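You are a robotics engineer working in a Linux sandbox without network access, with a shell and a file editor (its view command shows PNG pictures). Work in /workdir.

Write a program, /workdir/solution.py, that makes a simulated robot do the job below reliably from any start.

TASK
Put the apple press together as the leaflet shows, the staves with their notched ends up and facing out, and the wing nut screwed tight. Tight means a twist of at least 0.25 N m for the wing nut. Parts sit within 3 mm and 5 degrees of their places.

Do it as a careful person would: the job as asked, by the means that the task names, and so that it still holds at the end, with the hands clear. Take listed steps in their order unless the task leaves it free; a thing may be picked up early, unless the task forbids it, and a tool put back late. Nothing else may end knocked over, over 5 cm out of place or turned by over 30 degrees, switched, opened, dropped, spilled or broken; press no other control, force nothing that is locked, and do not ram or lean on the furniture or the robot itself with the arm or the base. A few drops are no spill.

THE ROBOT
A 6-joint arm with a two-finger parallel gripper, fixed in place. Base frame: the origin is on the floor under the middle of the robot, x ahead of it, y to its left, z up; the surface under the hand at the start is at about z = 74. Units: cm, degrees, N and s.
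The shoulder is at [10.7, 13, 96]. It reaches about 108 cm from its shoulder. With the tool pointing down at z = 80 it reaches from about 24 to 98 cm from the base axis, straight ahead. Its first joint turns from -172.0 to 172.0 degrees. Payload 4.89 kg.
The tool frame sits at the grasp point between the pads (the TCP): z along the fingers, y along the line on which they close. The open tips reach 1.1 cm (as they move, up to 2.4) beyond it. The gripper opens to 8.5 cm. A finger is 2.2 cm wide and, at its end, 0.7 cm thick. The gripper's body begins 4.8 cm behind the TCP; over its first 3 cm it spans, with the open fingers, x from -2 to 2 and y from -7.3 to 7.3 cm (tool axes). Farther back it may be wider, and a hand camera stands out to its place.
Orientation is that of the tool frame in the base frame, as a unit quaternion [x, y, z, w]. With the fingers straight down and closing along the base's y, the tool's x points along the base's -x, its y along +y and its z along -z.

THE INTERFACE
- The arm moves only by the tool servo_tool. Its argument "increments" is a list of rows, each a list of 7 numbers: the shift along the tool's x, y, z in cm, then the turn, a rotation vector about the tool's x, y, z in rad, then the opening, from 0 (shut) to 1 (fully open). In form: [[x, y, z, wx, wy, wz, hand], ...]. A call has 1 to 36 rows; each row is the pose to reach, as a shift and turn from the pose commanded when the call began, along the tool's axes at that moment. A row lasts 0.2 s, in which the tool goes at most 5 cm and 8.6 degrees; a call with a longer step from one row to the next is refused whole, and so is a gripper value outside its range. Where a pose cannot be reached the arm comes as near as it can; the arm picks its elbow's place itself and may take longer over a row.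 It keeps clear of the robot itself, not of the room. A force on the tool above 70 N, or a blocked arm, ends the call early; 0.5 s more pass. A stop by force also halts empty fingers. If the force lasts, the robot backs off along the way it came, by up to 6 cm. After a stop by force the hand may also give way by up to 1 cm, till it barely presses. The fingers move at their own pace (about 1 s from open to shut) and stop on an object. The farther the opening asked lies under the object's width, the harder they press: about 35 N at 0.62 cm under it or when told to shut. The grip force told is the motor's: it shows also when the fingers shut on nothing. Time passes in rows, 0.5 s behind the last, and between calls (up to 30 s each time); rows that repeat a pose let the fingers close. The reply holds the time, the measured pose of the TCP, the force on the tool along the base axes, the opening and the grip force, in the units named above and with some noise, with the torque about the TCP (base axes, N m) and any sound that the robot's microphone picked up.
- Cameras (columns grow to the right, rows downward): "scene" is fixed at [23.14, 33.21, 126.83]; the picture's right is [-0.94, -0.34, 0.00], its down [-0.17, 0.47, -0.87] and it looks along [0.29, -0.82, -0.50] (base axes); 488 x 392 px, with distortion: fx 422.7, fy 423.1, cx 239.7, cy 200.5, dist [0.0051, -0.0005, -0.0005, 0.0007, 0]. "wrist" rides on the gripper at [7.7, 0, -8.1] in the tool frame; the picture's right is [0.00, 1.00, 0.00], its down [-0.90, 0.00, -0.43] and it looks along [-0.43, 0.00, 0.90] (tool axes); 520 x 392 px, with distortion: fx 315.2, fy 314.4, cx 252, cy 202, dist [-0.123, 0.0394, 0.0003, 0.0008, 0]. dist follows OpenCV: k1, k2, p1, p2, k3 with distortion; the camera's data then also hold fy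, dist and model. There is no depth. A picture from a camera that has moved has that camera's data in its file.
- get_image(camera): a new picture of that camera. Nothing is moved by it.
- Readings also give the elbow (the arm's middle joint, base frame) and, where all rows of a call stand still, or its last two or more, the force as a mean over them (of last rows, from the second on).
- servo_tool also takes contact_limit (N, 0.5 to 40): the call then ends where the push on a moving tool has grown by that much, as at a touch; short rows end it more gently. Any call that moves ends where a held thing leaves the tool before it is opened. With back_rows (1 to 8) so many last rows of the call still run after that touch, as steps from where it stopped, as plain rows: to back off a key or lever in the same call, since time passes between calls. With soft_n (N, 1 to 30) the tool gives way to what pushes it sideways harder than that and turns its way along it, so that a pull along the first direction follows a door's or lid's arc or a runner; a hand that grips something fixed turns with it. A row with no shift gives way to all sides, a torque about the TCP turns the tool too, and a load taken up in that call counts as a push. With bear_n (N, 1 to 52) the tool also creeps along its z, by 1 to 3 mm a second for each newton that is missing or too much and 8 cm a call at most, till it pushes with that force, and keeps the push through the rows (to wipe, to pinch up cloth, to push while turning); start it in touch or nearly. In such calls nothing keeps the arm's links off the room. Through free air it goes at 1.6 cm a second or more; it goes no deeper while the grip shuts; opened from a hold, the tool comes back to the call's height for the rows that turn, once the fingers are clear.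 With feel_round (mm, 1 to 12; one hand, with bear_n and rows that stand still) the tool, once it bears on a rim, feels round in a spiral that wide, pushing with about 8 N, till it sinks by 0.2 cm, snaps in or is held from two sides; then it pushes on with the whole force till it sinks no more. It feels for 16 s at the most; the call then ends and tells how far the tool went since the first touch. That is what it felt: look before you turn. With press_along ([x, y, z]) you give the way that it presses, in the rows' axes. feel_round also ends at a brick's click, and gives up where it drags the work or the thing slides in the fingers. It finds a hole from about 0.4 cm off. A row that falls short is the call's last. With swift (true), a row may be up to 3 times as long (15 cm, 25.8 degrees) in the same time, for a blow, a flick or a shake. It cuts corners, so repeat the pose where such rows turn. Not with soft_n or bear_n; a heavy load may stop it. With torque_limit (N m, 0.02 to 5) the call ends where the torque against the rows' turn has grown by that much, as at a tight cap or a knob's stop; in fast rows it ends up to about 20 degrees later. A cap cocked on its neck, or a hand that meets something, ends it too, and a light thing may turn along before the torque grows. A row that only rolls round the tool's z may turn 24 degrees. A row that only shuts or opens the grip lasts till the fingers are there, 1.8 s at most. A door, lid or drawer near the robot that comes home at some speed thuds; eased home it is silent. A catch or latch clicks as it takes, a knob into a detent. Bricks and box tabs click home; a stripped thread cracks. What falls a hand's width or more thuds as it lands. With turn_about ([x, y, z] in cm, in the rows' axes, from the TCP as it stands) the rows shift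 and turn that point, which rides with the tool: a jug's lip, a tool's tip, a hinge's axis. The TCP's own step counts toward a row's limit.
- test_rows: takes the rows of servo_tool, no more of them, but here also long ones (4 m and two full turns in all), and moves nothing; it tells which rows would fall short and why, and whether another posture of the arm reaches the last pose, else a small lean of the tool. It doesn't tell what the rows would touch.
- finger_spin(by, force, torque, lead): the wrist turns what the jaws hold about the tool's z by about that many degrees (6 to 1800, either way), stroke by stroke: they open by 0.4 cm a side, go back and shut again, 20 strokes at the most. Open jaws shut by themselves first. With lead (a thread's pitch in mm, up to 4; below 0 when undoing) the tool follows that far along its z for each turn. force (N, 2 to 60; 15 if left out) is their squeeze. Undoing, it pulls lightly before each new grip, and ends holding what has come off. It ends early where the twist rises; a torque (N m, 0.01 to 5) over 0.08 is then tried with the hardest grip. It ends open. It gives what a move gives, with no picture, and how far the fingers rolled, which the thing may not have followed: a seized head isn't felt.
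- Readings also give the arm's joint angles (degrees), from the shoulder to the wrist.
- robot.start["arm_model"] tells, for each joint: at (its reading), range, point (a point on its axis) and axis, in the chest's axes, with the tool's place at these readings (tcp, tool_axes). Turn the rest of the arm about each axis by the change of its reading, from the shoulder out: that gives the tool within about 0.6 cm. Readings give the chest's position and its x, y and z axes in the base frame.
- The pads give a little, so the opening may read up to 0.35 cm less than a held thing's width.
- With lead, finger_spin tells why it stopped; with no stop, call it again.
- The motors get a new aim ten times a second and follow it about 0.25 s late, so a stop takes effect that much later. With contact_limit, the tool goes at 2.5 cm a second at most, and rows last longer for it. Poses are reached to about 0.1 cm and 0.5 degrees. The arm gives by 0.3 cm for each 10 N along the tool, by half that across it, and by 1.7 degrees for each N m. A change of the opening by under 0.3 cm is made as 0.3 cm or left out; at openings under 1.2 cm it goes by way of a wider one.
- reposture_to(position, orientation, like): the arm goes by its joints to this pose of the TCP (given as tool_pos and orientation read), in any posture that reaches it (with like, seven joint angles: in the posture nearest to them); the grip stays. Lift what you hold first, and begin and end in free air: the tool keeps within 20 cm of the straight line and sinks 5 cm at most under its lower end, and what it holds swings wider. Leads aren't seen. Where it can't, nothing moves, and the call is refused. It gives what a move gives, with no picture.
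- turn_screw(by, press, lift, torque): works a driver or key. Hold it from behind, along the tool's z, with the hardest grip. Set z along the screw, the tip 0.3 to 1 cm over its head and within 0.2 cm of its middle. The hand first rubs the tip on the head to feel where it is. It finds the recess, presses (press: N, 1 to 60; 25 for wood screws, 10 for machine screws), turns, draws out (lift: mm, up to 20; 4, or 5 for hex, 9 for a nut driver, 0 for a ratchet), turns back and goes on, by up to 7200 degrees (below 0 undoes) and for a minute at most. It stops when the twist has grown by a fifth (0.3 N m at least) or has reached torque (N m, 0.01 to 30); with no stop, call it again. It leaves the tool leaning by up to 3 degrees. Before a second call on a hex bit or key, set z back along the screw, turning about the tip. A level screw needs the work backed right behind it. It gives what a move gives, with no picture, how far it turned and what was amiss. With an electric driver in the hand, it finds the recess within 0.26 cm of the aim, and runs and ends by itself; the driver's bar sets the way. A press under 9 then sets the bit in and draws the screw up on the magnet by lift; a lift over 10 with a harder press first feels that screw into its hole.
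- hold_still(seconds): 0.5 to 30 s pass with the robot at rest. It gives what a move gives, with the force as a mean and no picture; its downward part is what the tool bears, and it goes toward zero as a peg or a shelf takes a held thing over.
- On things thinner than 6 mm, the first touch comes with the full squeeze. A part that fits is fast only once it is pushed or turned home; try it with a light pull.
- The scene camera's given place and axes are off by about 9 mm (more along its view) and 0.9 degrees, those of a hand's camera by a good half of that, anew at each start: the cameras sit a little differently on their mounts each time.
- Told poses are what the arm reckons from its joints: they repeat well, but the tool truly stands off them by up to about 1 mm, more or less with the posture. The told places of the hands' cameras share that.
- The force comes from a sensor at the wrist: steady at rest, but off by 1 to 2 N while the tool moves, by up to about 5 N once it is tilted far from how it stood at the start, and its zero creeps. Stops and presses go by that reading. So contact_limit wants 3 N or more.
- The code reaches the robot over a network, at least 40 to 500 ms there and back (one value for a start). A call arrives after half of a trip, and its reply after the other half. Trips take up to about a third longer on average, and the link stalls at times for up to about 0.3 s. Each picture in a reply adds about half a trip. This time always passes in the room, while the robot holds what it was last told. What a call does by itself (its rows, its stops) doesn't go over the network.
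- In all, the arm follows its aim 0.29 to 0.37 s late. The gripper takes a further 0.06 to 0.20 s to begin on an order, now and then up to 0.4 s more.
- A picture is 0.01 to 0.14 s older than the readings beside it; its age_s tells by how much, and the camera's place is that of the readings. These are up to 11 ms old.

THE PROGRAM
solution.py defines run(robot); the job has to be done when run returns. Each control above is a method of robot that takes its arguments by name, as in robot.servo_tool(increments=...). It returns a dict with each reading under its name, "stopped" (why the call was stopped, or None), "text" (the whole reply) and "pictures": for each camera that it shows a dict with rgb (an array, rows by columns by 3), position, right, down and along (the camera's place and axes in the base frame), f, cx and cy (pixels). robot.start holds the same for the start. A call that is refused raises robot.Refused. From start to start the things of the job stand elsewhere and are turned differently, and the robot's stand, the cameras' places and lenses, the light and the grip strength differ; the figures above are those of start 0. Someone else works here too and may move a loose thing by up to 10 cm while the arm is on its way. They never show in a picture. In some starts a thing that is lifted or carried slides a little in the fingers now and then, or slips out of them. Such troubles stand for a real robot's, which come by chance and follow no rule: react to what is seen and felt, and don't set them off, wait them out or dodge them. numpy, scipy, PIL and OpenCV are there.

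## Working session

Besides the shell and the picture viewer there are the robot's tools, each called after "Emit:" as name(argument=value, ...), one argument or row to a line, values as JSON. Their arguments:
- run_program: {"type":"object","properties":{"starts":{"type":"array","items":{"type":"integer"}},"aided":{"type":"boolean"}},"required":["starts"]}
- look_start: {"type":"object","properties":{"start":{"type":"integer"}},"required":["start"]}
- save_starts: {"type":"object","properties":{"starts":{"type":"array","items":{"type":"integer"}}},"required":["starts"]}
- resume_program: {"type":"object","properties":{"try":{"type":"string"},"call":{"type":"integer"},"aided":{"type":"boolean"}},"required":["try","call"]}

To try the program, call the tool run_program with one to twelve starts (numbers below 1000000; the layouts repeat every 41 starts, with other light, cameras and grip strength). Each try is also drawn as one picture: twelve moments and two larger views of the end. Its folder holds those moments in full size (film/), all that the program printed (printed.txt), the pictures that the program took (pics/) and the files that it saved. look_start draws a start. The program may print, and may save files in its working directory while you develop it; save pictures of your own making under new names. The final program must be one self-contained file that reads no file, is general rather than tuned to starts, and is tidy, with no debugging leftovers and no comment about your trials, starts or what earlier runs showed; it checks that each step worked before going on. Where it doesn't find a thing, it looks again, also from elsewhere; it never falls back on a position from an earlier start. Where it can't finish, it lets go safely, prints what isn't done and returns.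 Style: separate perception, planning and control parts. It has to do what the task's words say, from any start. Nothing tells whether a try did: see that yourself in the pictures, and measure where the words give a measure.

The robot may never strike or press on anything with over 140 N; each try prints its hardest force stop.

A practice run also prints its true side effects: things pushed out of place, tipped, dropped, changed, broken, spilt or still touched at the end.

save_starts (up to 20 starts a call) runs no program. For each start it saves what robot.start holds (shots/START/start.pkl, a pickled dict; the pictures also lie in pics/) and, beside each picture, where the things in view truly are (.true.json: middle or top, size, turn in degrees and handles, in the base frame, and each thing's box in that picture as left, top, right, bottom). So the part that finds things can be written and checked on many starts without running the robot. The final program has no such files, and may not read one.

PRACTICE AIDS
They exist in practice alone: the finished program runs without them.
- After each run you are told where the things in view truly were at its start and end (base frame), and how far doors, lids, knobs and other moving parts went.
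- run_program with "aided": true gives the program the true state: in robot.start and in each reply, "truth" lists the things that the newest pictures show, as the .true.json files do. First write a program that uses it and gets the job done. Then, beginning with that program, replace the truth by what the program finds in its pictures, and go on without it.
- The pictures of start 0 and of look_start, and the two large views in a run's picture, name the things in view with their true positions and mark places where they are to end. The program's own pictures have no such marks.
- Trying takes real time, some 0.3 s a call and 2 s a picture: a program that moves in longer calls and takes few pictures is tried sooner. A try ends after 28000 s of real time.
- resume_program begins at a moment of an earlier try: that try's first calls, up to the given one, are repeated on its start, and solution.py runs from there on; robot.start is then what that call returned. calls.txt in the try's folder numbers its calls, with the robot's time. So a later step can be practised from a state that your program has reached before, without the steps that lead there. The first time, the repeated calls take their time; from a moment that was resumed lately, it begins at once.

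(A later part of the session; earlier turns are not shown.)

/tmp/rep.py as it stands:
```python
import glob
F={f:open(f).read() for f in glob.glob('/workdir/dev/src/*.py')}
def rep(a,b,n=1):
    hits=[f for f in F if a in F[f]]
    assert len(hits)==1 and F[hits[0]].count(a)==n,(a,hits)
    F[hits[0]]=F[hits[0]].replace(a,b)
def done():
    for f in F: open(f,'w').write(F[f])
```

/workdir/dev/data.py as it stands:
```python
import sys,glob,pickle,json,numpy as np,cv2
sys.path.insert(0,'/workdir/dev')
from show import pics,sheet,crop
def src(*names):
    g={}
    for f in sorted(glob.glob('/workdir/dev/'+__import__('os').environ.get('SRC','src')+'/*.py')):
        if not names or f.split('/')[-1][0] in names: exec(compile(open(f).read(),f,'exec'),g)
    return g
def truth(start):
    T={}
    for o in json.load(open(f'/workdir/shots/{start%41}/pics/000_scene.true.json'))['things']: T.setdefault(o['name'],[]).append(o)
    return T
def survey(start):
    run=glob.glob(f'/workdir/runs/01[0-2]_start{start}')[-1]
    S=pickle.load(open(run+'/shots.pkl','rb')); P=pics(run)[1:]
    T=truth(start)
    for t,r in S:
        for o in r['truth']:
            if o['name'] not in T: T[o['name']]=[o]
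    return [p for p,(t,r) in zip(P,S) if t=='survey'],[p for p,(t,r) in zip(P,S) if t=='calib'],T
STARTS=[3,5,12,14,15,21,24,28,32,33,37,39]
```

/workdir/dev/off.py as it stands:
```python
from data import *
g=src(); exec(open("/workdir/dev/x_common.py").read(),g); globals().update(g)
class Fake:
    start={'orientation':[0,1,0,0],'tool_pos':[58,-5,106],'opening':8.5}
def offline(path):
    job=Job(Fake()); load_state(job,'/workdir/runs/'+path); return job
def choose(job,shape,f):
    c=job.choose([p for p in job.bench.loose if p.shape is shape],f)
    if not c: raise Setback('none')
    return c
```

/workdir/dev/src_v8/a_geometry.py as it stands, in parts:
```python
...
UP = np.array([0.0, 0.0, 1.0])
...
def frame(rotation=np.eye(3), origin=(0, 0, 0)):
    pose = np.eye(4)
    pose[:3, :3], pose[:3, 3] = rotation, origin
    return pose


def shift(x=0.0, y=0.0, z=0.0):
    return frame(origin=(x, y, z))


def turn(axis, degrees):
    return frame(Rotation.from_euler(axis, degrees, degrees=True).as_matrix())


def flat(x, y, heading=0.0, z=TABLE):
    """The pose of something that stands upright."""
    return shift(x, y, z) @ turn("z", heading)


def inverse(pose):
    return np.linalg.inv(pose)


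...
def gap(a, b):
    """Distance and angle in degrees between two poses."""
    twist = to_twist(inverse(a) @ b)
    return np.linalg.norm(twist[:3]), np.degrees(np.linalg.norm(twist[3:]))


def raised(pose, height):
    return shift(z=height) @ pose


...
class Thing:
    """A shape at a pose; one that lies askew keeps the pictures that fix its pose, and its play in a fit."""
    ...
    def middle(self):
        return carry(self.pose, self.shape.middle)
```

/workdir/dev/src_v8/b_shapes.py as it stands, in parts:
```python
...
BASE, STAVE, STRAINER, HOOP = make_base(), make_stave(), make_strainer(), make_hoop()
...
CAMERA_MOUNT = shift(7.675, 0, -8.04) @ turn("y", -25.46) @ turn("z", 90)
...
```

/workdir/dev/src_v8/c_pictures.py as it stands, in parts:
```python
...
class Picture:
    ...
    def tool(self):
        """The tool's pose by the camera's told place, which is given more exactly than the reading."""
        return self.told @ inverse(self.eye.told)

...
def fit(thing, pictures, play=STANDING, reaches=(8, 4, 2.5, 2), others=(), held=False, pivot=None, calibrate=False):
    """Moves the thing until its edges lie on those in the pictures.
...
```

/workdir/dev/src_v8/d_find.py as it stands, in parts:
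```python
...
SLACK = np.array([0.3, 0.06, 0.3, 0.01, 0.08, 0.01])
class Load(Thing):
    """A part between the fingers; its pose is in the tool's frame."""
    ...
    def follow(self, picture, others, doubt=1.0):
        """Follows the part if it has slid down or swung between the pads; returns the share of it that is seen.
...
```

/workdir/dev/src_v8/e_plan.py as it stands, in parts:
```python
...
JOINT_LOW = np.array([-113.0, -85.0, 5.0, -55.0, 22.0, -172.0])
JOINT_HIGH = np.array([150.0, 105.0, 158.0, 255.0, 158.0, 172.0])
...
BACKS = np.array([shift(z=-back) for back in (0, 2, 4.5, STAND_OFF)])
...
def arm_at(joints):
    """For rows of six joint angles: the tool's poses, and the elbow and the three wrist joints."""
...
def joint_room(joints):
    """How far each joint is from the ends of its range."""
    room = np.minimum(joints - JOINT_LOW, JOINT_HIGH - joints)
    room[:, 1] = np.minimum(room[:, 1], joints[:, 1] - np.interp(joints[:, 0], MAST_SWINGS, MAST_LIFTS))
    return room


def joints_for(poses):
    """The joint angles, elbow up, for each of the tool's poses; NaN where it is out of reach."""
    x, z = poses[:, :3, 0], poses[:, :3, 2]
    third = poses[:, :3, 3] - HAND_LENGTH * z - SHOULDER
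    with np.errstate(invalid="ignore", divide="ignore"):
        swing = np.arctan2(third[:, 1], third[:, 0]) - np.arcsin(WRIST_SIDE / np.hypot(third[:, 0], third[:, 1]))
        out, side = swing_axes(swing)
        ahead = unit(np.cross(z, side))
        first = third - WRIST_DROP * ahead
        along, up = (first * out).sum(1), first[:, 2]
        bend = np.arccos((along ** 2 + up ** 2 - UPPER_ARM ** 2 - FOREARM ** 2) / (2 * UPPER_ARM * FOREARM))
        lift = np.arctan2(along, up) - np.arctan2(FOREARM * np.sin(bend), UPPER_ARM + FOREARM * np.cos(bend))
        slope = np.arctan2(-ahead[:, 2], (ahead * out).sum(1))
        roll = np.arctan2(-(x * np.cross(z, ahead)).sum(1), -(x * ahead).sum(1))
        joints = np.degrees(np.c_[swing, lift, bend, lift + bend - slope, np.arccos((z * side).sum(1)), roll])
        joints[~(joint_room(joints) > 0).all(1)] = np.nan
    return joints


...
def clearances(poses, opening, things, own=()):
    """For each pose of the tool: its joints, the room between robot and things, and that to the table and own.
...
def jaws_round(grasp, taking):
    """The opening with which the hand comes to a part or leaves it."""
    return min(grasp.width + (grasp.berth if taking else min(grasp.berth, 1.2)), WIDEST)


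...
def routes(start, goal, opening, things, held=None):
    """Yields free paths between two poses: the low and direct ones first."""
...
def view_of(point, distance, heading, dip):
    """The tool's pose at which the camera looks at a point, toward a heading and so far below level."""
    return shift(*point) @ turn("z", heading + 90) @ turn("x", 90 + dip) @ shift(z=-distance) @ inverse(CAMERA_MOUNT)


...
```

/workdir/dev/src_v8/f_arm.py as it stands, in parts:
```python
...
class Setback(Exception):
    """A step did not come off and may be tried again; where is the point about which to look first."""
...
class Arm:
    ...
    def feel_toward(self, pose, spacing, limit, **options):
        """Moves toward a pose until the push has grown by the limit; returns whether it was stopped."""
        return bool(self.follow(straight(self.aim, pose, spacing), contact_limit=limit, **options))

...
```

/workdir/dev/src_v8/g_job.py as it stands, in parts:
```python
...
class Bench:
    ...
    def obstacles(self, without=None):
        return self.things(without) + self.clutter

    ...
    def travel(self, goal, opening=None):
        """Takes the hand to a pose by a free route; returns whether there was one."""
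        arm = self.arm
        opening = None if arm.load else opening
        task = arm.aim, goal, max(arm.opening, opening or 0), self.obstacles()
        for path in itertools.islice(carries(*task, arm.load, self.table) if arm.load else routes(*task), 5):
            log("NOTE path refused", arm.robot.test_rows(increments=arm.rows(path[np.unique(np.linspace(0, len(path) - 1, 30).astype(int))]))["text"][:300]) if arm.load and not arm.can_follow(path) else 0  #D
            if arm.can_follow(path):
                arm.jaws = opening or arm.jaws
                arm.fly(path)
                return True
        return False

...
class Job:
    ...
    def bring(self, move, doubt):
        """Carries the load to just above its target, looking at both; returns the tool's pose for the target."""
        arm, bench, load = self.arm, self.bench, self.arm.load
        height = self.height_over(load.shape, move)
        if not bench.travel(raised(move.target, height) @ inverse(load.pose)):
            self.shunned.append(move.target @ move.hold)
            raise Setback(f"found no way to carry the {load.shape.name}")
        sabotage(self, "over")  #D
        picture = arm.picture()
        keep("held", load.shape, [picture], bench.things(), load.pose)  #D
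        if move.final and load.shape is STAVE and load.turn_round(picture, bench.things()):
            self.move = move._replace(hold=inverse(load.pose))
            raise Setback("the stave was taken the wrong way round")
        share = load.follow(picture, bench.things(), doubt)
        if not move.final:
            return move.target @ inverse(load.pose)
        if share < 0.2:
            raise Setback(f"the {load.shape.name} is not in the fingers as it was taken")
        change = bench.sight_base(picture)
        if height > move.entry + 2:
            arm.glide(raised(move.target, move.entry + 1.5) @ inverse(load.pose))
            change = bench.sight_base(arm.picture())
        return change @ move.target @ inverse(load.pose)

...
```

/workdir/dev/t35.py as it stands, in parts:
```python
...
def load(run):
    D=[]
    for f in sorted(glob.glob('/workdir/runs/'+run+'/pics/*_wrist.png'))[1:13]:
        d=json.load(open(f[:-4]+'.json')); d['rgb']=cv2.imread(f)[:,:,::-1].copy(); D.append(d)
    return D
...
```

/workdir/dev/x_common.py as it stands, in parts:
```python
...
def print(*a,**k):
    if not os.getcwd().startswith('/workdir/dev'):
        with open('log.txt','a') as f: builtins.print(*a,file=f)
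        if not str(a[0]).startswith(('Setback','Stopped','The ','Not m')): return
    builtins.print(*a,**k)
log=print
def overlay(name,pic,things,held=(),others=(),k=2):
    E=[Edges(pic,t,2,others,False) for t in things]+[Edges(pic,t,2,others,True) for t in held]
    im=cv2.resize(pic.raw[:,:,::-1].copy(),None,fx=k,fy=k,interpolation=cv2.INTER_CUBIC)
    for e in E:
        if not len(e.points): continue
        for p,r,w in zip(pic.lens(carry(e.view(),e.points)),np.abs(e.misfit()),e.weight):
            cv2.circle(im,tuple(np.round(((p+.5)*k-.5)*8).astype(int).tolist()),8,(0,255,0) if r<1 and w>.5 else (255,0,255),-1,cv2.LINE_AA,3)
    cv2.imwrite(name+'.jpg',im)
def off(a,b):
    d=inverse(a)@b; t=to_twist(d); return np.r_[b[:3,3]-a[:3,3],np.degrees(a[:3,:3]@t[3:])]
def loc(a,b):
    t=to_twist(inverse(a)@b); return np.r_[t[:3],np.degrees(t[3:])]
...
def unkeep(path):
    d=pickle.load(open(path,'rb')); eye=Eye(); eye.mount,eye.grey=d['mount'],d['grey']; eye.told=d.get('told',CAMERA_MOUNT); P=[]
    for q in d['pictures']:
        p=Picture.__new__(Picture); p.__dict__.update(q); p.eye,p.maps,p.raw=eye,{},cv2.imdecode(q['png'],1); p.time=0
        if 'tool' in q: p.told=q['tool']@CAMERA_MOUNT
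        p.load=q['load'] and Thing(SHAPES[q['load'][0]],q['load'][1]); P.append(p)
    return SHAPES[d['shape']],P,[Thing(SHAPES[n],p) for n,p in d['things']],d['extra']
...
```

```bash
cd /workdir; grep -v "support\|down \|  base\|held" runs/069_start90/log.txt | sed -n '/STATE/,$p' | tail -130 | cut -c1-170; ls runs/069_start90 | tr '\n' ' ' | cut -c1-1500
```

```text
  confirm 0.95 [-0.01  0.01 -0.   -0.   -0.    0.03]
   shut t 325.2  [-0.1, 1.7, -1.6] 0.99 
   seat 0 short 0.01 err [0.02 0.11]
STATE 161 t 353.6
stave [ 46.19 -26.6   79.5 ] cost 1.7 True lean 24
  confirm 0.82 [-0.03  0.1   0.    0.    0.    0.25]
  confirm 0.75 [-0.   -0.01  0.   -0.    0.   -0.45]
   shut t 372.5  [1.5, 1.1, -0.2] 0.99 
SABOTAGE stave [ 46.87 -31.99 105.92]
Setback: the stave slipped out of the fingers
   at [ 46.87 -31.99 105.92] t 381.1 SABOTAGE [0.6, 1.1, -0.2] 0.0 
  found stave off 99.00
NOTE cut off stave
stave [ 43.41 -11.17  79.5 ] cost 1.8 True lean 24
  confirm 0.96 [ 0.   -0.06  0.   -0.   -0.    1.42]
  confirm 0.96 [-0.01  0.03 -0.   -0.    0.   -1.18]
   shut t 481.4  [-1.4, 0.0, -0.4] 0.99 
   seat 0 short -0.00 err [-0.04  0.09]
STATE 224 t 511.1
NOTE cut off stave
stave [ 48.73 -16.73  79.5 ] cost 2.3 True lean 24
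  confirm 0.83 [ 0.03  0.06  0.    0.   -0.    1.29]
  confirm 0.82 [-0.   -0.01 -0.    0.   -0.   -0.89]
   shut t 529.6  [-0.9, 1.0, -1.3] 0.99 
   seat 0 short 0.01 err [-0.   -0.02]
STATE 246 t 555.7
NOTE cut off stave
stave [39.73 -3.51 79.5 ] cost 2.6 True lean 24
  confirm 0.95 [-0.06  0.03 -0.   -0.    0.    0.67]
  confirm 0.92 [-0.02  0.01 -0.   -0.    0.    0.2 ]
   shut t 582.1  [1.3, 0.7, 0.7] 0.99 
SABOTAGE stave [ 48.27 -12.48  93.12]
Setback: the stave slipped out of the fingers
   at [ 48.27 -12.48  93.12] t 589.7 SABOTAGE [1.0, 0.7, 0.2] 0.0 
  found stave off 99.00
NOTE cut off stave
stave [34.42 -2.89 74.7 ] cost 8.3 False lean 45
  confirm 1.00 [ 0.    0.01 -0.   -0.   -0.    0.  ]
  confirm 1.00 [ 0.02 -0.01 -0.   -0.   -0.    0.03]
   shut t 715.0  [2.2, 0.8, 0.8] 3.8 
  found stave off 99.00
NOTE cut off stave
stave [ 72.94 -11.87  74.7 ] cost 5.0 False lean 45
  confirm 1.00 [ 0.01  0.   -0.    0.    0.    0.02]
  confirm 1.00 [ 0.    0.   -0.    0.01  0.   -0.  ]
   shut t 826.0  [-1.8, 1.8, -2.0] 3.8 
stave [ 73.  -12.   79.5] cost 1.7 True lean 24
  confirm 0.93 [-0.04 -0.01 -0.   -0.    0.    0.35]
  confirm 0.85 [-0.02  0.02  0.   -0.   -0.    0.01]
   shut t 872.5  [0.0, 1.0, -0.1] 0.99 
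   seat 0 short -0.04 err [-0.01  0.04]
STATE 381 t 897.9
NOTE cut off stave
block [ 33.96 -39.68  75.17] cost 3.5 False lean 0
  confirm 0.99 [-0.44  0.04  0.    0.   -0.    1.1 ]
  confirm 0.96 [-0.01  0.    0.    0.   -0.    0.06]
   shut t 921.1  [0.2, 1.8, 0.0] 4.21 
SABOTAGE block [ 46.23 -26.89  84.21]
Setback: the block slipped out of the fingers
   at [ 46.23 -26.89  84.21] t 929.3 SABOTAGE [0.2, 1.0, -0.6] 0.0 
  found wing nut off 99.00
  found block off 99.00
  found stave off 99.00
NOTE cut off block
NOTE cut off stave
wing nut [ 38.57 -29.71  75.18] cost 9.3 False lean 29
  confirm 1.00 [ 0.01 -0.01 -0.03 -0.01 -0.06  0.26]
  confirm 1.00 [ 0.03 -0.01  0.03  1.05  1.46 -0.39]
   shut t 1252.4  [2.2, 0.6, 1.0] 5.51 
  found wing nut off 99.00
NOTE cut off block
NOTE cut off stave
NOTE nudge stave [ 41.76 -38.97  74.7 ] [4.24 4.24 0.  ] [ 0.61  0.35 -0.71]
   pushed [-0.03 -0.02  0.02 -0.02  0.08 -0.08] t 1365.9  [1.1, 2.0, -2.2] 0.0 
  found block off 99.00
Setback: the stave is nowhere to be seen
   at [ 37.79 -28.55  93.51] t 1435.5  [-0.1, 0.9, -1.2] 8.53 
  found stave off 99.00
block [ 42.71 -32.95  76.41] cost 4.6 False lean 28
  confirm 1.00 [ 0.   -0.    0.   -0.19 -0.18  0.02]
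  confirm 1.00 [ 0.   -0.    0.   -0.17 -0.4   0.09]
   shut t 1673.2  [-1.0, 0.2, -1.2] 4.21 
NOTE nudge stave [ 43.23 -37.56  74.7 ] [-5.2 -3.   0. ] [ 0.25 -0.43 -0.87]
   pushed [ 0.04 -0.09 -0.02  0.07 -0.42  0.07] t 1716.6  [-1.3, 0.2, -2.3] 0.0 
  found stave off 99.00
NOTE nudge stave [ 39.87 -40.84  74.7 ] [ 0. 11.  0.] [ 0.61  0.35 -0.71]
   pushed [ 0.02 -0.02  0.05 -0.16 -0.05 -0.22] t 1814.5  [1.4, 1.3, -2.2] 0.0 
  found stave off 99.00
NOTE nudge stave [ 41.75 -36.22  74.7 ] [-5.2 -3.   0. ] [-0.   -0.26 -0.97]
   pushed [-0.01 -0.01  0.02  0.1  -0.27  0.13] t 1911.1  [-0.4, -0.1, -1.8] 0.0 
  found stave off 99.00
stave [ 37.22 -38.76  74.7 ] cost 19.3 False lean 20
  confirm 1.00 [ 0.   -0.   -0.    0.    0.    0.05]
  confirm 1.00 [ 0.   -0.01 -0.    0.    0.    0.02]
   shut t 2009.0  [1.5, 0.5, -0.1] 3.8 
stave [ 52.  -63.   79.5] cost 1.7 True lean 24
Setback: found no way to the stave
   at [ 41.63 -66.86  83.45] t 2040.5  [1.8, 3.3, -3.6] 4.68 
stave [ 52.  -63.   79.5] cost 5.7 True lean 24
Setback: found no way to the stave
   at [ 41.63 -66.86  83.45] t 2040.5  [1.8, 3.3, -3.6] 4.68 
stave [ 52.  -63.   79.5] cost 5.0 False lean 0
Setback: found no way to the stave
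   at [ 41.63 -66.86  83.45] t 2040.5  [1.8, 3.3, -3.6] 4.68 
stave [ 52.  -63.   79.5] cost 5.0 False lean 0
Setback: found no way to the stave
   at [ 41.63 -66.86  83.45] t 2040.5  [1.8, 3.3, -3.6] 4.68 
stave [ 52.  -63.   79.5] cost 5.0 False lean 0
Setback: found no way to the stave
   at [ 41.63 -66.86  83.45] t 2040.5  [1.8, 3.3, -3.6] 4.68 
stave [ 52.  -63.   79.5] cost 5.1 False lean 45
Setback: found no way to the stave
   at [ 41.63 -66.86  83.45] t 2040.5  [1.8, 3.3, -3.6] 4.68 
stave [ 52.  -63.   79.5] cost 5.1 False lean 45
Setback: found no way to the stave
   at [ 41.63 -66.86  83.45] t 2040.5  [1.8, 3.3, -3.6] 4.68 
stave [ 52.  -63.   79.5] cost 5.1 False lean 35
Setback: found no way to the stave
   at [ 41.63 -66.86  83.45] t 2040.5  [1.8, 3.3, -3.6] 4.68 
stave [ 52.  -63.   79.5] cost 5.1 False lean 35
Setback: found no way to the stave
   at [ 41.63 -66.86  83.45] t 2040.5  [1.8, 3.3, -3.6] 4.68 
stave [ 52.  -63.   79.5] cost 5.6 False lean 24
Setback: found no way to the stave
   at [ 41.63 -66.86  83.45] t 2040.5  [1.8, 3.3, -3.6] 4.68 
stave [ 52.  -63.   79.5] cost 5.6 False lean 24
Setback: found no way to the stave
   at [ 41.63 -66.86  83.45] t 2040.5  [1.8, 3.3, -3.6] 4.68 
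Stopped: the stave could not be mounted
Not mounted: stave, hoop, follower, block, collar, wing nut.
0121_base.jpg 0121_held.jpg 0145_left.jpg 0180_base.jpg 0180_held.jpg 0183_base.jpg 0198_left.jpg 0234_base.jpg 0234_held.jpg 0237_base.jpg 0252_left.jpg 0285_base.jpg 0285_held.jpg 0289_base.jpg 0304_left.jpg 0333_base.jpg 0333_held.jpg 0336_base.jpg 0353_left.jpg 0494_base.jpg 0494_held.jpg 0497_base.jpg 0511_left.jpg 0539_base.jpg 0539_held.jpg 0542_base.jpg 0555_left.jpg 0722_held.jpg 0837_held.jpg 0883_base.jpg 0883_held.jpg 0886_base.jpg 0897_left.jpg 1260_held.jpg 1682_held.jpg 2020_held.jpg calls.txt film film.png held_0121_1.pkl held_0180_2.pkl held_0234_3.pkl held_0285_4.pkl held_0333_5.pkl held_0494_8.pkl held_0539_9.pkl held_0722_12.pkl held_0837_15.pkl held_0883_16.pkl held_1260_27.pkl held_1682_38.pkl held_2020_45.pkl hunt_0412_6.pkl hunt_0448_7.pkl hunt_0623_10.pkl hunt_0666_11.pkl hunt_0762_13.pkl hunt_0794_14.pkl hunt_0955_17.pkl hunt_0955_18.pkl hunt_0996_19.pkl hunt_0996_20.pkl hunt_1037_21.pkl hunt_1081_22.pkl hunt_1081_23.pkl hunt_1124_24.pkl hunt_1169_25.pkl hunt_1207_26.pkl hunt_1295_28.pkl hunt_1327_29.pkl hunt_1394_30.pkl hunt_1394_31.pkl hunt_1435_32.pkl hunt_1474_33.pkl hunt_1514_34.pkl hunt_1559_35.pkl hunt_1599_36.pkl hunt_1638_37.pkl hunt_1744_39.pkl hunt_1780_40.pkl hunt_1847_41.pkl hunt_1881_42.pkl hunt_1940_43.pkl hunt_1975_44.pkl log.txt pics printed.txt solution.py state_112.pkl state_137.pkl state_161.pkl state_224.pkl state_246.pkl state_37.pkl state_381.pkl state_62.pkl state_87.pkl 
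```

View /workdir/runs/069_start90/film.png

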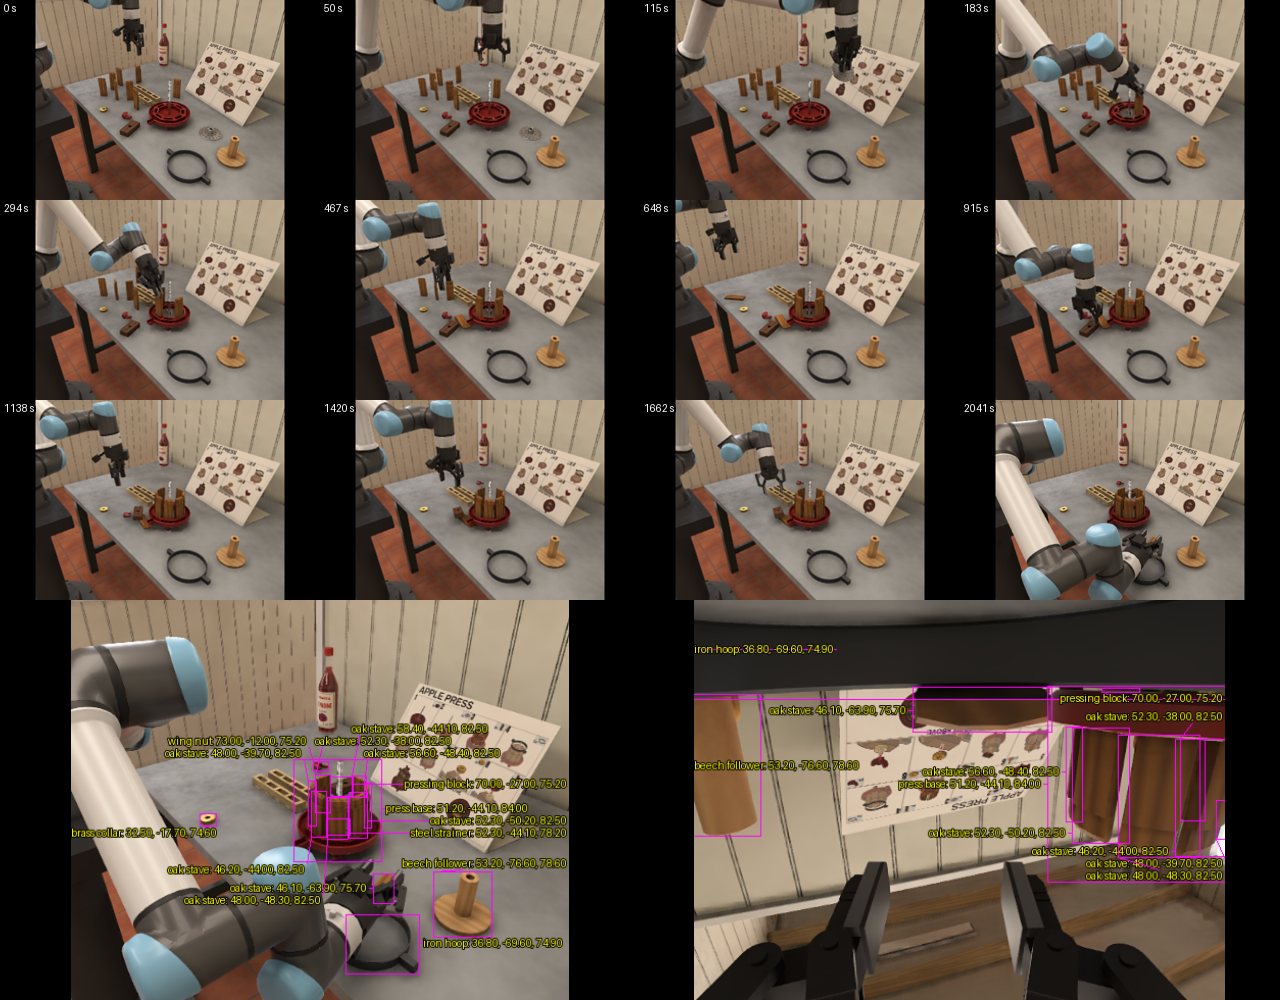

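```bash
cd /workdir; grep -n "t 2009.0" -A12 runs/069_start90/log.txt | cut -c1-200; tail -22 runs/069_start90/calls.txt | cut -c1-260; ls runs/069_start90/pics | tail -5; sed -n 1,52p dev/x_common.py
```

```text
272:   shut t 2009.0  [1.5, 0.5, -0.1] 3.8 
273-  held 0.01 -0.04 0.19 [-2.09 -0.02 -0.87 -0.35 15.12  0.08]
274-   down [-0.09  0.03  0.91  0.26  0.18 -0.19] t 2031.9 STOP [1.0, 3.0, -2.9] 3.8 
275-   down [-0.11 -0.14  0.67  0.39  0.48 -0.44] t 2033.2 STOP [3.8, -1.9, -8.2] 3.8 
276-   down [-0.18 -0.18  0.74  0.26  0.67 -0.43] t 2034.4 STOP [3.5, -1.3, -4.4] 3.8 
277-   down [-0.22 -0.23  0.7   0.25  0.67 -0.59] t 2035.7 STOP [3.1, -2.8, -5.2] 3.8 
278-stave [ 52.  -63.   79.5] cost 1.7 True lean 24
279-Setback: found no way to the stave
280-   at [ 41.63 -66.86  83.45] t 2040.5  [1.8, 3.3, -3.6] 4.68 
281-stave [ 52.  -63.   79.5] cost 5.7 True lean 24
282-Setback: found no way to the stave
283-   at [ 41.63 -66.86  83.45] t 2040.5  [1.8, 3.3, -3.6] 4.68 
284-stave [ 52.  -63.   79.5] cost 5.0 False lean 0
777 1999.6 s servo_tool
778 2000.0 s get_image
779 2003.5 s servo_tool
780 2004.1 s get_image
781 2007.2 s servo_tool
782 2009.0 s servo_tool
783 2010.8 s servo_tool
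784 2011.8 s test_rows
785 2012.3 s test_rows
786 2017.5 s servo_tool
787 2020.8 s servo_tool
788 2021.3 s get_image
789 2026.2 s servo_tool
790 2027.5 s servo_tool
791 2028.9 s servo_tool
792 2030.2 s servo_tool
793 2031.9 s servo_tool
794 2033.2 s servo_tool
795 2034.4 s servo_tool
796 2035.7 s servo_tool
797 2038.4 s servo_tool
798 2040.5 s servo_tool
842_wrist.png
844_wrist.json
844_wrist.png
852_wrist.json
852_wrist.png
import pickle,time
np.set_printoptions(precision=2,suppress=True,linewidth=170)
import builtins,glob,os
def print(*a,**k):
    if not os.getcwd().startswith('/workdir/dev'):
        with open('log.txt','a') as f: builtins.print(*a,file=f)
        if not str(a[0]).startswith(('Setback','Stopped','The ','Not m')): return
    builtins.print(*a,**k)
log=print
def overlay(name,pic,things,held=(),others=(),k=2):
    E=[Edges(pic,t,2,others,False) for t in things]+[Edges(pic,t,2,others,True) for t in held]
    im=cv2.resize(pic.raw[:,:,::-1].copy(),None,fx=k,fy=k,interpolation=cv2.INTER_CUBIC)
    for e in E:
        if not len(e.points): continue
        for p,r,w in zip(pic.lens(carry(e.view(),e.points)),np.abs(e.misfit()),e.weight):
            cv2.circle(im,tuple(np.round(((p+.5)*k-.5)*8).astype(int).tolist()),8,(0,255,0) if r<1 and w>.5 else (255,0,255),-1,cv2.LINE_AA,3)
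    cv2.imwrite(name+'.jpg',im)
def off(a,b):
    d=inverse(a)@b; t=to_twist(d); return np.r_[b[:3,3]-a[:3,3],np.degrees(a[:3,:3]@t[3:])]
def loc(a,b):
    t=to_twist(inverse(a)@b); return np.r_[t[:3],np.degrees(t[3:])]
def say(arm,tag):
    r=arm.reading; print('  ',tag,'t',r['t'],'STOP' if 'as much as was asked' in (r['stopped'] or '') else r['stopped'] or '',r['contact_force'],r['opening'],r.get('sound',''))
SHAPES={s.name:s for s in (BASE,STAVE,STRAINER,HOOP,FOLLOWER,BLOCK,COLLAR,NUT,LEAFLET,HOLDER)}
class Counted:
    def __init__(s,robot): s.r,s.n,s.start,s.Refused=robot,0,robot.start,robot.Refused
    def __getattr__(s,k):
        def f(**a):
            s.n+=1
            if k=='servo_tool' and FUSE[0] is not None:
                rows=a['increments']
                if 'contact_limit' in a or rows[0][6]>0: FUSE[0]=None
                elif len(rows)<=FUSE[0]: FUSE[0]-=len(rows)
                else:
                    n=FUSE[0]; FUSE[0]=None; s.n+=1
                    rows=[list(r) for r in rows[:n+3]]; rows+=[list(rows[-1])]*(n+3-len(rows))
                    for r in rows[n:]: r[6]=min(1,(FUSE[1]+2.0)/8.5)
                    s.r.servo_tool(increments=rows)
                    r=dict(s.r.servo_tool(increments=[[0]*7]*3)); r['stopped']='SABOTAGE'; print('SABOTAGE',FUSE[2],np.array(r['tool_pos'])); return r
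            r=getattr(s.r,k)(**a)
            if k=='get_image' and 'truth' in r: TRUTH.append(r['truth']); del TRUTH[:-4]
            return r
        return f
FUSE=[None,0,'']; TRUTH=[]
def true_near(thing):
    T=[t for L in TRUTH for t in L if thing.shape.name in str(t.get('name',''))and 'holder' not in t['name']]
    c=[np.array(t.get('centre',t.get('middle'))) for t in T]
    return 'off %.2f'%min([np.linalg.norm(x-thing.middle) for x in c]+[99])
def save_state(job):
    b,a=job.bench,job.arm
    pack=lambda L:[(t.shape.name,t.pose) for t in L]
    pickle.dump(dict(base=b.base.pose,mounted=pack(b.mounted),loose=pack(b.loose),scenery=pack(b.scenery),told=a.eye.told,mount=a.eye.mount,grey=a.eye.grey,aim=a.aim,jaws=a.jaws,n=a.robot.n,
```

View /workdir/runs/069_start90/2020_held.jpg

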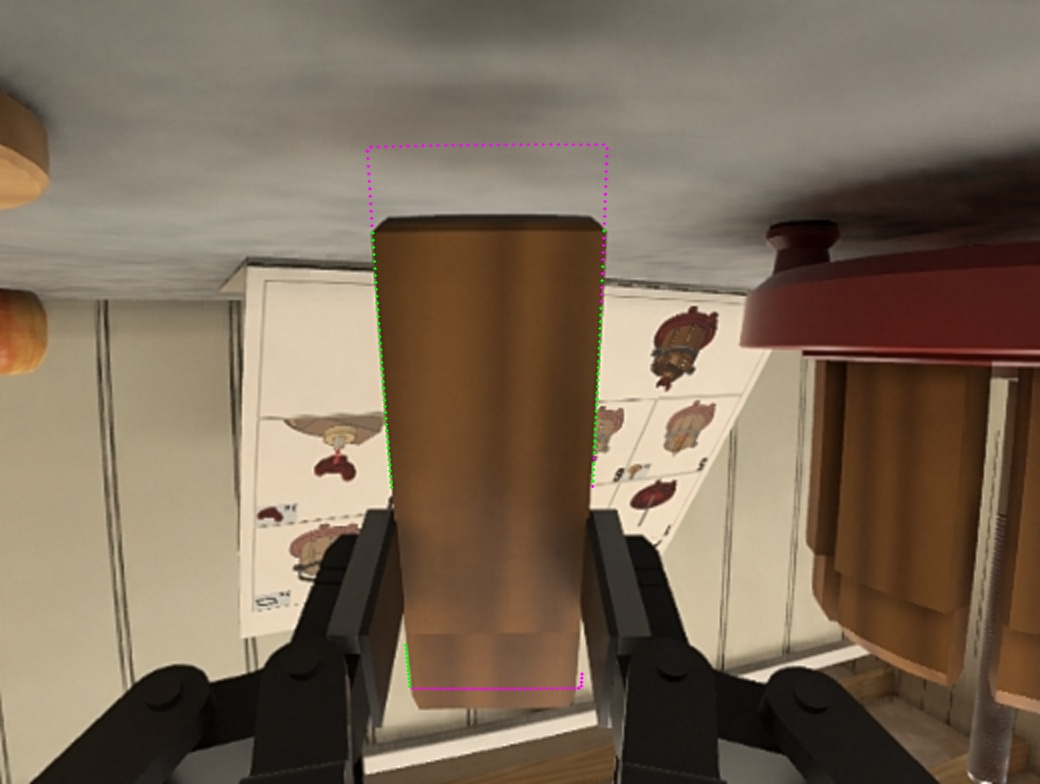

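```bash
cd /workdir/dev; ls /workdir/runs/069_start90/pics | tail -8; cat /workdir/runs/069_start90/pics/852_wrist.json | head -c 700; cat > t59.py <<'E'
from off import *
import json
shape,P,things,pose=unkeep('/workdir/runs/069_start90/held_2020_45.pkl')
p=P[0]; print(p.tool, pose)
for angle in range(-50,51,10):
  for depth in (0,.5):
    down = -p.tool[2, :3] * [1, 0, 1]
    seen=Thing(shape, shift(*depth*down)@turn('y',angle)@pose)
    s=fit(seen,[p],SLACK,(6,3,2),things,held=True,pivot=inverse(pose)[:3,3]); print(angle,depth,round(s,2),loc(pose,seen.pose))
c=json.load(open('/workdir/runs/069_start90/pics/852_wrist.json'))
cam=frame(np.c_[c['right'],c['down'],c['along']],c['position']); T=cam@inverse(CAMERA_MOUNT); print(T)
job=offline('069_start90/state_381.pkl'); b=job.bench
ob=things+b.clutter+[Thing(STAVE,flat(52,-63,20))]
print([(t.shape.name,t.middle.round()) for t in things])
for h in range(0,30,2):
    j,r,u=clearances(raised(T,h)[None],4.7,ob); print(h,j,r,u,[ (t.shape.name if hasattr(t.shape,'name') else 'cl') for t in ob if clearances(raised(T,h)[None],4.7,[t])[1][0]<1])
E
python3 t59.py
```

```text
839_wrist.json
839_wrist.png
842_wrist.json
842_wrist.png
844_wrist.json
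844_wrist.png
852_wrist.json
852_wrist.png
{"position": [40.46, -67.24, 78.86], "right": [-0.3423, 0.9396, -0.0027], "down": [-0.0908, -0.0302, 0.9954], "along": [0.9352, 0.341, 0.0956], "f": 315.2, "cx": 252.0, "cy": 202.0, "fy": 314.4, "dist": [-0.123, 0.0394, 0.0003, 0.0008, 0], "model": "radial", "age_s": 0.041}[[ -0.32  -0.34   0.88  50.03]
 [ -0.12   0.94   0.32 -63.74]
 [ -0.94  -0.    -0.34  83.35]
 [  0.     0.     0.     1.  ]] [[-0.34  0.   -0.94  6.25]
 [ 0.    1.    0.    0.  ]
 [ 0.94  0.   -0.34  4.35]
 [ 0.    0.    0.    1.  ]]
-50 0 0.0 [  4.94   0.     4.13   0.   -50.     0.  ]
-50 0.5 0.0 [  4.94   0.     3.63   0.   -50.     0.  ]
-40 0 0.0 [  4.27  -0.     2.98   0.   -40.     0.  ]
-40 0.5 0.0 [  4.27  -0.     2.48   0.   -40.    -0.  ]
-30 0 0.0 [  3.42   0.     1.97   0.   -30.    -0.  ]
-30 0.5 0.0 [  3.42  -0.     1.47   0.   -30.    -0.  ]
-20 0 0.0 [  2.4    0.     1.11  -0.   -20.    -0.  ]
-20 0.5 0.0 [  2.4    0.     0.61   0.   -20.     0.  ]
-10 0 0.0 [ 1.24  0.    0.45  0.   -9.98  0.  ]
-10 0.5 0.13 [  1.31  -0.01   0.01  -0.05 -10.45   0.01]
0 0 0.12 [ 0.04  0.02  0.13  0.02 -0.59  0.04]
0 0.5 0.01 [-0.27  0.02 -0.55  0.05  1.08  0.03]
10 0 0.17 [-2.06 -0.01 -0.32 -0.23 16.37  0.08]
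10 0.5 0.37 [-2.21 -0.01 -0.8  -0.17 16.64  0.06]
20 0 0.18 [-2.16  0.   -0.32 -0.01 17.93  0.02]
20 0.5 0.16 [-2.33  0.01 -0.78  0.05 18.3  -0.01]
30 0 0.09 [-3.18 -0.1  -0.24 -0.34 24.89 -0.06]
30 0.5 0.15 [-2.54  0.02 -0.93  0.26 20.3  -0.1 ]
40 0 0.02 [-5.25 -0.    0.46 -0.   40.69 -0.  ]
40 0.5 0.0 [-5.19 -0.   -0.04 -0.   39.99 -0.  ]
50 0 0.0 [-6.34  0.    1.13  0.   50.    0.  ]
50 0.5 0.0 [-6.34 -0.    0.63  0.   50.    0.  ]
[[ -0.32  -0.34   0.88  50.02]
 [ -0.12   0.94   0.32 -63.74]
 [ -0.94  -0.    -0.34  83.33]
 [  0.     0.     0.     1.  ]]
[('base', array([ 51., -44.,  84.])), ('strainer', array([ 52., -44.,  78.])), ('stave', array([ 52., -50.,  82.])), ('stave', array([ 52., -38.,  82.])), ('stave', array([ 46., -44.,  82.])), ('stave', array([ 58., -44.,  82.])), ('stave', array([ 57., -48.,  82.])), ('stave', array([ 48., -40.,  82.])), ('stave', array([ 48., -48.,  82.])), ('follower', array([ 53., -77.,  79.])), ('hoop', array([ 38., -70.,  75.])), ('collar', array([ 32., -18.,  75.])), ('wing nut', array([ 73., -12.,  75.])), ('block', array([ 70., -27.,  75.])), ('leaflet', array([ 86., -49.,  88.])), ('stave holder', array([ 56., -18.,  75.]))]
0 [[ -82.72   54.01   74.11   97.     23.51 -123.53]] [0.44] [3.5] ['stave']
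2 [[ -82.72   52.32   73.98   95.18   23.51 -123.53]] [0.44] [4.] ['stave']
4 [[ -82.72   50.69   73.72   93.28   23.51 -123.53]] [0.56] [4.] ['stave']
6 [[ -82.72   49.14   73.3    91.32   23.51 -123.53]] [2.56] [4.] []
8 [[ -82.72   47.67   72.74   89.29   23.51 -123.53]] [4.] [4.] []
10 [[ -82.72   46.28   72.04   87.2    23.51 -123.53]] [4.] [4.] []
12 [[ -82.72   44.98   71.19   85.05   23.51 -123.53]] [4.] [4.] []
14 [[ -82.72   43.77   70.19   82.83   23.51 -123.53]] [4.] [4.] []
16 [[ -82.72   42.66   69.03   80.56   23.51 -123.53]] [4.] [4.] []
18 [[ -82.72   41.64   67.72   78.23   23.51 -123.53]] [4.] [4.] []
20 [[ -82.72   40.73   66.24   75.84   23.51 -123.53]] [4.] [4.] []
22 [[ -82.72   39.92   64.59   73.39   23.51 -123.53]] [4.] [4.] []
24 [[ -82.72   39.23   62.77   70.88   23.51 -123.53]] [4.] [4.] []
26 [[ -82.72   38.66   60.76   68.3    23.51 -123.53]] [4.] [4.] []
28 [[ -82.72   38.22   58.55   65.65   23.51 -123.53]] [4.] [4.] []
```

```bash
cd /workdir/dev; grep -n "t 1911.1" -A22 ../runs/069_start90/log.txt | cut -c1-160; cat > t60.py <<'E'
from off import *
shape,P,things,pose=unkeep('/workdir/runs/069_start90/held_2020_45.pkl')
p=P[0]; R=[]
for flip in (np.eye(4),turn('z',180)):
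 for angle in range(-30,31,10):
  for dx in (-2,-1,0,1,2):
   for dz in (-1,0,1):
    seen=Thing(shape, shift(dx,0,dz)@turn('y',angle)@pose@flip)
    s=fit(seen,[p],SLACK*3,(10,6,3,2),things,held=True,pivot=inverse(pose)[:3,3]); R.append((s,seen))
R.sort(key=lambda r:-r[0])
for s,t in R[:6]: print(round(s,2),loc(pose,t.pose),inverse(t.pose)[:3,3])
print(inverse(pose)[:3,3])
overlay('/workdir/v/a',p,[],[R[0][1]],things)
E
python3 t60.py
```

```text
260:   pushed [-0.01 -0.01  0.02  0.1  -0.27  0.13] t 1911.1  [-0.4, -0.1, -1.8] 0.0 
261-  base again [ 52.3  -44.06] 179.74515479120933
262-    support collar 1.00 of 63
263-  hunt stave 1.15 [ 37.23 -38.78  74.7 ] down [-1.  0. -0.]  0.93 0.88 0.07
264-  hunt stave 1.17 [ 37.22 -38.76  74.7 ] down [-1. -0. -0.]  0.93 0.93 0.07
265-    support stave 0.95 of 471
266-  found stave off 99.00
267-stave [ 37.22 -38.76  74.7 ] cost 19.3 False lean 20
268-    support stave 0.89 of 163
269-  confirm 1.00 [ 0.   -0.   -0.    0.    0.    0.05]
270-    support stave 0.86 of 205
271-  confirm 1.00 [ 0.   -0.01 -0.    0.    0.    0.02]
272-   shut t 2009.0  [1.5, 0.5, -0.1] 3.8 
273-  held 0.01 -0.04 0.19 [-2.09 -0.02 -0.87 -0.35 15.12  0.08]
274-   down [-0.09  0.03  0.91  0.26  0.18 -0.19] t 2031.9 STOP [1.0, 3.0, -2.9] 3.8 
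275-   down [-0.11 -0.14  0.67  0.39  0.48 -0.44] t 2033.2 STOP [3.8, -1.9, -8.2] 3.8 
276-   down [-0.18 -0.18  0.74  0.26  0.67 -0.43] t 2034.4 STOP [3.5, -1.3, -4.4] 3.8 
277-   down [-0.22 -0.23  0.7   0.25  0.67 -0.59] t 2035.7 STOP [3.1, -2.8, -5.2] 3.8 
278-stave [ 52.  -63.   79.5] cost 1.7 True lean 24
279-Setback: found no way to the stave
280-   at [ 41.63 -66.86  83.45] t 2040.5  [1.8, 3.3, -3.6] 4.68 
281-stave [ 52.  -63.   79.5] cost 5.7 True lean 24
282-Setback: found no way to the stave
0.58 [-3.13  0.01 -3.54  0.09 17.61  0.02] [-2.18  0.01 10.74]
0.57 [-3.22  0.01 -3.19  0.07 19.14 -0.06] [-2.27  0.   10.38]
0.55 [-3.03  0.01 -3.17  0.03 17.72 -0.04] [-2.18 -0.   10.36]
0.55 [-1.9  -0.    0.41 -0.24 16.68  0.31] [-2.05 -0.02  6.64]
0.54 [-1.85 -0.01  0.39 -0.5  15.29  0.24] [-1.94 -0.05  6.69]
0.53 [-1.89 -0.    0.41 -0.27 16.52  0.28] [-2.04 -0.03  6.64]
[-1.96  0.    7.36]
```

```bash
cd /workdir; python3 - <<'E'
import glob,re
n=0
for f in sorted(glob.glob('runs/0[3-9]*/log.txt')):
    L=open(f).read().split('\n'); last=''
    for i,l in enumerate(L):
        if ' cost ' in l: last=l
        if l.startswith('  held'):
            n+=1
            v=[float(x) for x in re.findall(r'-?\d+\.?\d*(?:e-?\d+)?',l)]
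            if abs(v[7])>3 or max(v[:3])<0.2: print(f[5:-8],last[:60],'|',l.strip())
print(n)
E
grep -c "found no way to the\|found no way to carry" runs/0[3-9]*/log.txt | grep -v ":0"
```

```text
047_start76 stave [46.87 13.74 79.5 ] cost 1.7 True lean 24 | held 0.07 0.09 0.10 [ 0.03  2.76  0.14 15.37 -0.06  0.01]
047_start80 follower [ -9.85 -94.52  78.55] cost 1.3 True lean 28 | held 0.20 0.26 0.90 [ 0.73  0.36  0.06  2.69 -5.69  0.  ]
047_start80 follower [  3.11 -80.7   78.55] cost 1.2 True lean 28 | held 0.19 0.17 0.98 [ 1.1   0.04  0.11  0.27 -8.75  0.02]
047_start80 follower [  3.11 -80.7   78.55] cost 1.2 True lean 28 | held 0.19 0.32 0.72 [ 0.59  0.02  0.01  0.35 -4.72  0.01]
047_start84 strainer [ 71.54 -18.54  75.15] cost 2.0 True lean 38 | held 0.17 0.18 0.12 [ 0.   -0.   -0.15  0.    0.    0.  ]
062_start22 stave [61.55 63.01 74.7 ] cost 8.3 False lean 0 | held 0.49 0.54 0.76 [ 0.75 -0.04 -0.27 -0.23 -7.11 -0.04]
062_start30 stave [50.93 22.9  75.88] cost 11.0 False lean 25 | held 0.15 0.11 0.05 [ 0. -0.  0.  0.  0.  0.]
062_start492027 stave [ 81.27 -34.85  74.7 ] cost 9.1 False lean 0 | held 0.55 0.52 0.58 [ 0.45  0.03 -0.29  0.23 -5.01  0.08]
066_start2 strainer [ 74.06 -16.06  75.15] cost 2.0 True lean 38 | held 0.12 0.18 0.23 [-0.63 -0.37 -0.53 -6.91 11.75  0.05]
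066_start2 hoop [ 93.01 -15.49  74.86] cost 3.2 True lean 0 | held 0.57 0.42 0.65 [ 0.23  0.04 -0.04 -0.04  4.19  0.29]
066_start26 follower [ 79.8  -51.07  77.15] cost 18.2 False lean 20 | held 0.00 -0.05 -0.12 [ 0.  0. -0.  0. -0. -0.]
066_start26 follower [ 84.52 -18.09  77.15] cost 9.2 False lean 48 | held 0.22 0.55 0.85 [ 0.64  0.    0.03 -0.   -5.8   0.01]
066_start8 stave [ 69.95 -27.16  74.7 ] cost 5.0 False lean 45 | held 0.30 0.18 0.70 [ 0.48  0.01  0.2   0.08 -3.2  -0.03]
068_start12 strainer [ 59.74 -24.92  75.15] cost 2.0 True lean 38 | held 0.00 -0.05 -0.15 [ 0.  0.  0.  0.  0. -0.]
069_start90 stave [ 37.22 -38.76  74.7 ] cost 19.3 False lean 20 | held 0.01 -0.04 0.19 [-2.09 -0.02 -0.87 -0.35 15.12  0.08]
069_start94 hoop [ 68.04 -55.56  74.86] cost 1.8 True lean 12 | held 0.27 0.52 0.65 [ 0.06 -0.01 -0.49 -0.04 -3.74  0.05]
069_start97 collar [42.47 12.45 74.59] cost 2.9 True lean 12 | held 0.61 0.51 0.70 [ 0.19  0.02 -0.36 -1.39  8.49  0.  ]
069_start97 collar [42.47 12.45 74.59] cost 2.9 True lean 12 | held 0.52 0.35 0.83 [-0.17 -0.03  0.52  0.72 -4.33  0.01]
069_start97 collar [42.47 12.45 74.59] cost 2.9 True lean 12 | held 0.81 0.76 0.82 [-0.16 -0.02  0.1  -1.08  7.14 -0.01]
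863
runs/047_start65/log.txt:1
runs/047_start67/log.txt:15
runs/066_start26/log.txt:2
runs/069_start90/log.txt:11
```

```bash
cd /workdir/dev; export OMP_NUM_THREADS=1 OPENBLAS_NUM_THREADS=1; python3 - <<'E'
exec(open('/tmp/rep.py').read())
rep('''def joints_for(poses):
    """The joint angles, elbow up, for each of the tool's poses; NaN where it is out of reach."""
''','''def joints_for(poses, slack=0):
    """The joint angles, elbow up, for each of the tool's poses; NaN where one is out of range by more than a slack."""
''')
rep('''        joints[~(joint_room(joints) > 0).all(1)] = np.nan
    return joints
''','''        joints[~(joint_room(joints) > -slack).all(1)] = np.nan
    return joints


def eased(pose):
    """For a pose just out of the joints' ranges, one a little above it that is turned so as to be within them."""
    joints = np.clip(joints_for(pose[None], 30), JOINT_LOW + 4, JOINT_HIGH - 4)
    return pose if np.isnan(joints).any() else frame(arm_at(joints)[0][0, :3, :3], pose[:3, 3] + 2 * UP)
''')
rep('''        opening = None if arm.load else opening
''','''        if np.isnan(joints_for(arm.aim[None])).any():
            log("NOTE eased", joints_for(arm.aim[None], 30))  #D
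            arm.feel_toward(eased(arm.aim), 0.5, 6)
        opening = None if arm.load else opening
''')
rep('''        share = load.follow(picture, bench.things(), doubt)
        if not move.final:
''','''        taken, share = load.pose, load.follow(picture, bench.things(), doubt)
        if gap(taken, load.pose)[1] > 3:
            tools = move.target @ inverse(load.pose) @ BACKS
            if np.min(clearances(tools, jaws_round(move.grasp, False), bench.obstacles())[1:]) < 0.1:
                self.move = move._replace(hold=inverse(load.pose))
                raise Setback(f"the {load.shape.name} has swung in the fingers")
        if not move.final:
''')
done()
E
cat > t61.py <<'E'
from off import *
shape,P,things,pose=unkeep('/workdir/runs/069_start90/held_2020_45.pkl')
p=P[0]; L=Load(shape,pose,3.8); target=raised(p.tool@pose,-2); L.follow(p,things,1)
job=offline('069_start90/state_381.pkl'); b=job.bench; ob=things+b.clutter
tools=target@inverse(L.pose)@BACKS
print(gap(pose,L.pose),clearances(tools,5,ob),joints_for(tools,30))
T=tools[-1]; print(T[:3,3]); E=eased(T); print(off(T,E),joints_for(E[None]))
goal=view_of(np.array([52,-63,77.]),42,-60,60)
for S in (T,E): print(next(routes(S,goal,8.5,ob+[Thing(STAVE,target)]),None) is not None)
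E
python3 t61.py
```

```text
  held 0.01 -0.04 0.19 [-2.09 -0.02 -0.87 -0.35 15.12  0.08]
(np.float64(2.266046905244698), np.float64(15.119852994985994)) (array([[nan, nan, nan, nan, nan, nan],
       [nan, nan, nan, nan, nan, nan],
       [nan, nan, nan, nan, nan, nan],
       [nan, nan, nan, nan, nan, nan]]), array([-1., -1., -1., -1.]), array([-1., -1., -1., -1.])) [[ -83.78   63.12   60.59   53.45   14.6  -160.59]
 [ -85.27   63.47   59.37   50.82   16.01 -162.42]
 [ -87.12   63.96   57.79   47.94   17.78 -164.29]
 [ -90.38   65.06   54.59   43.44   20.93 -166.83]]
[ 41.55 -66.85  82.74]
[0.   0.   2.   0.01 1.21 4.93] [[ -89.74   66.23   48.11   38.45   25.38 -166.48]]
False
True
```

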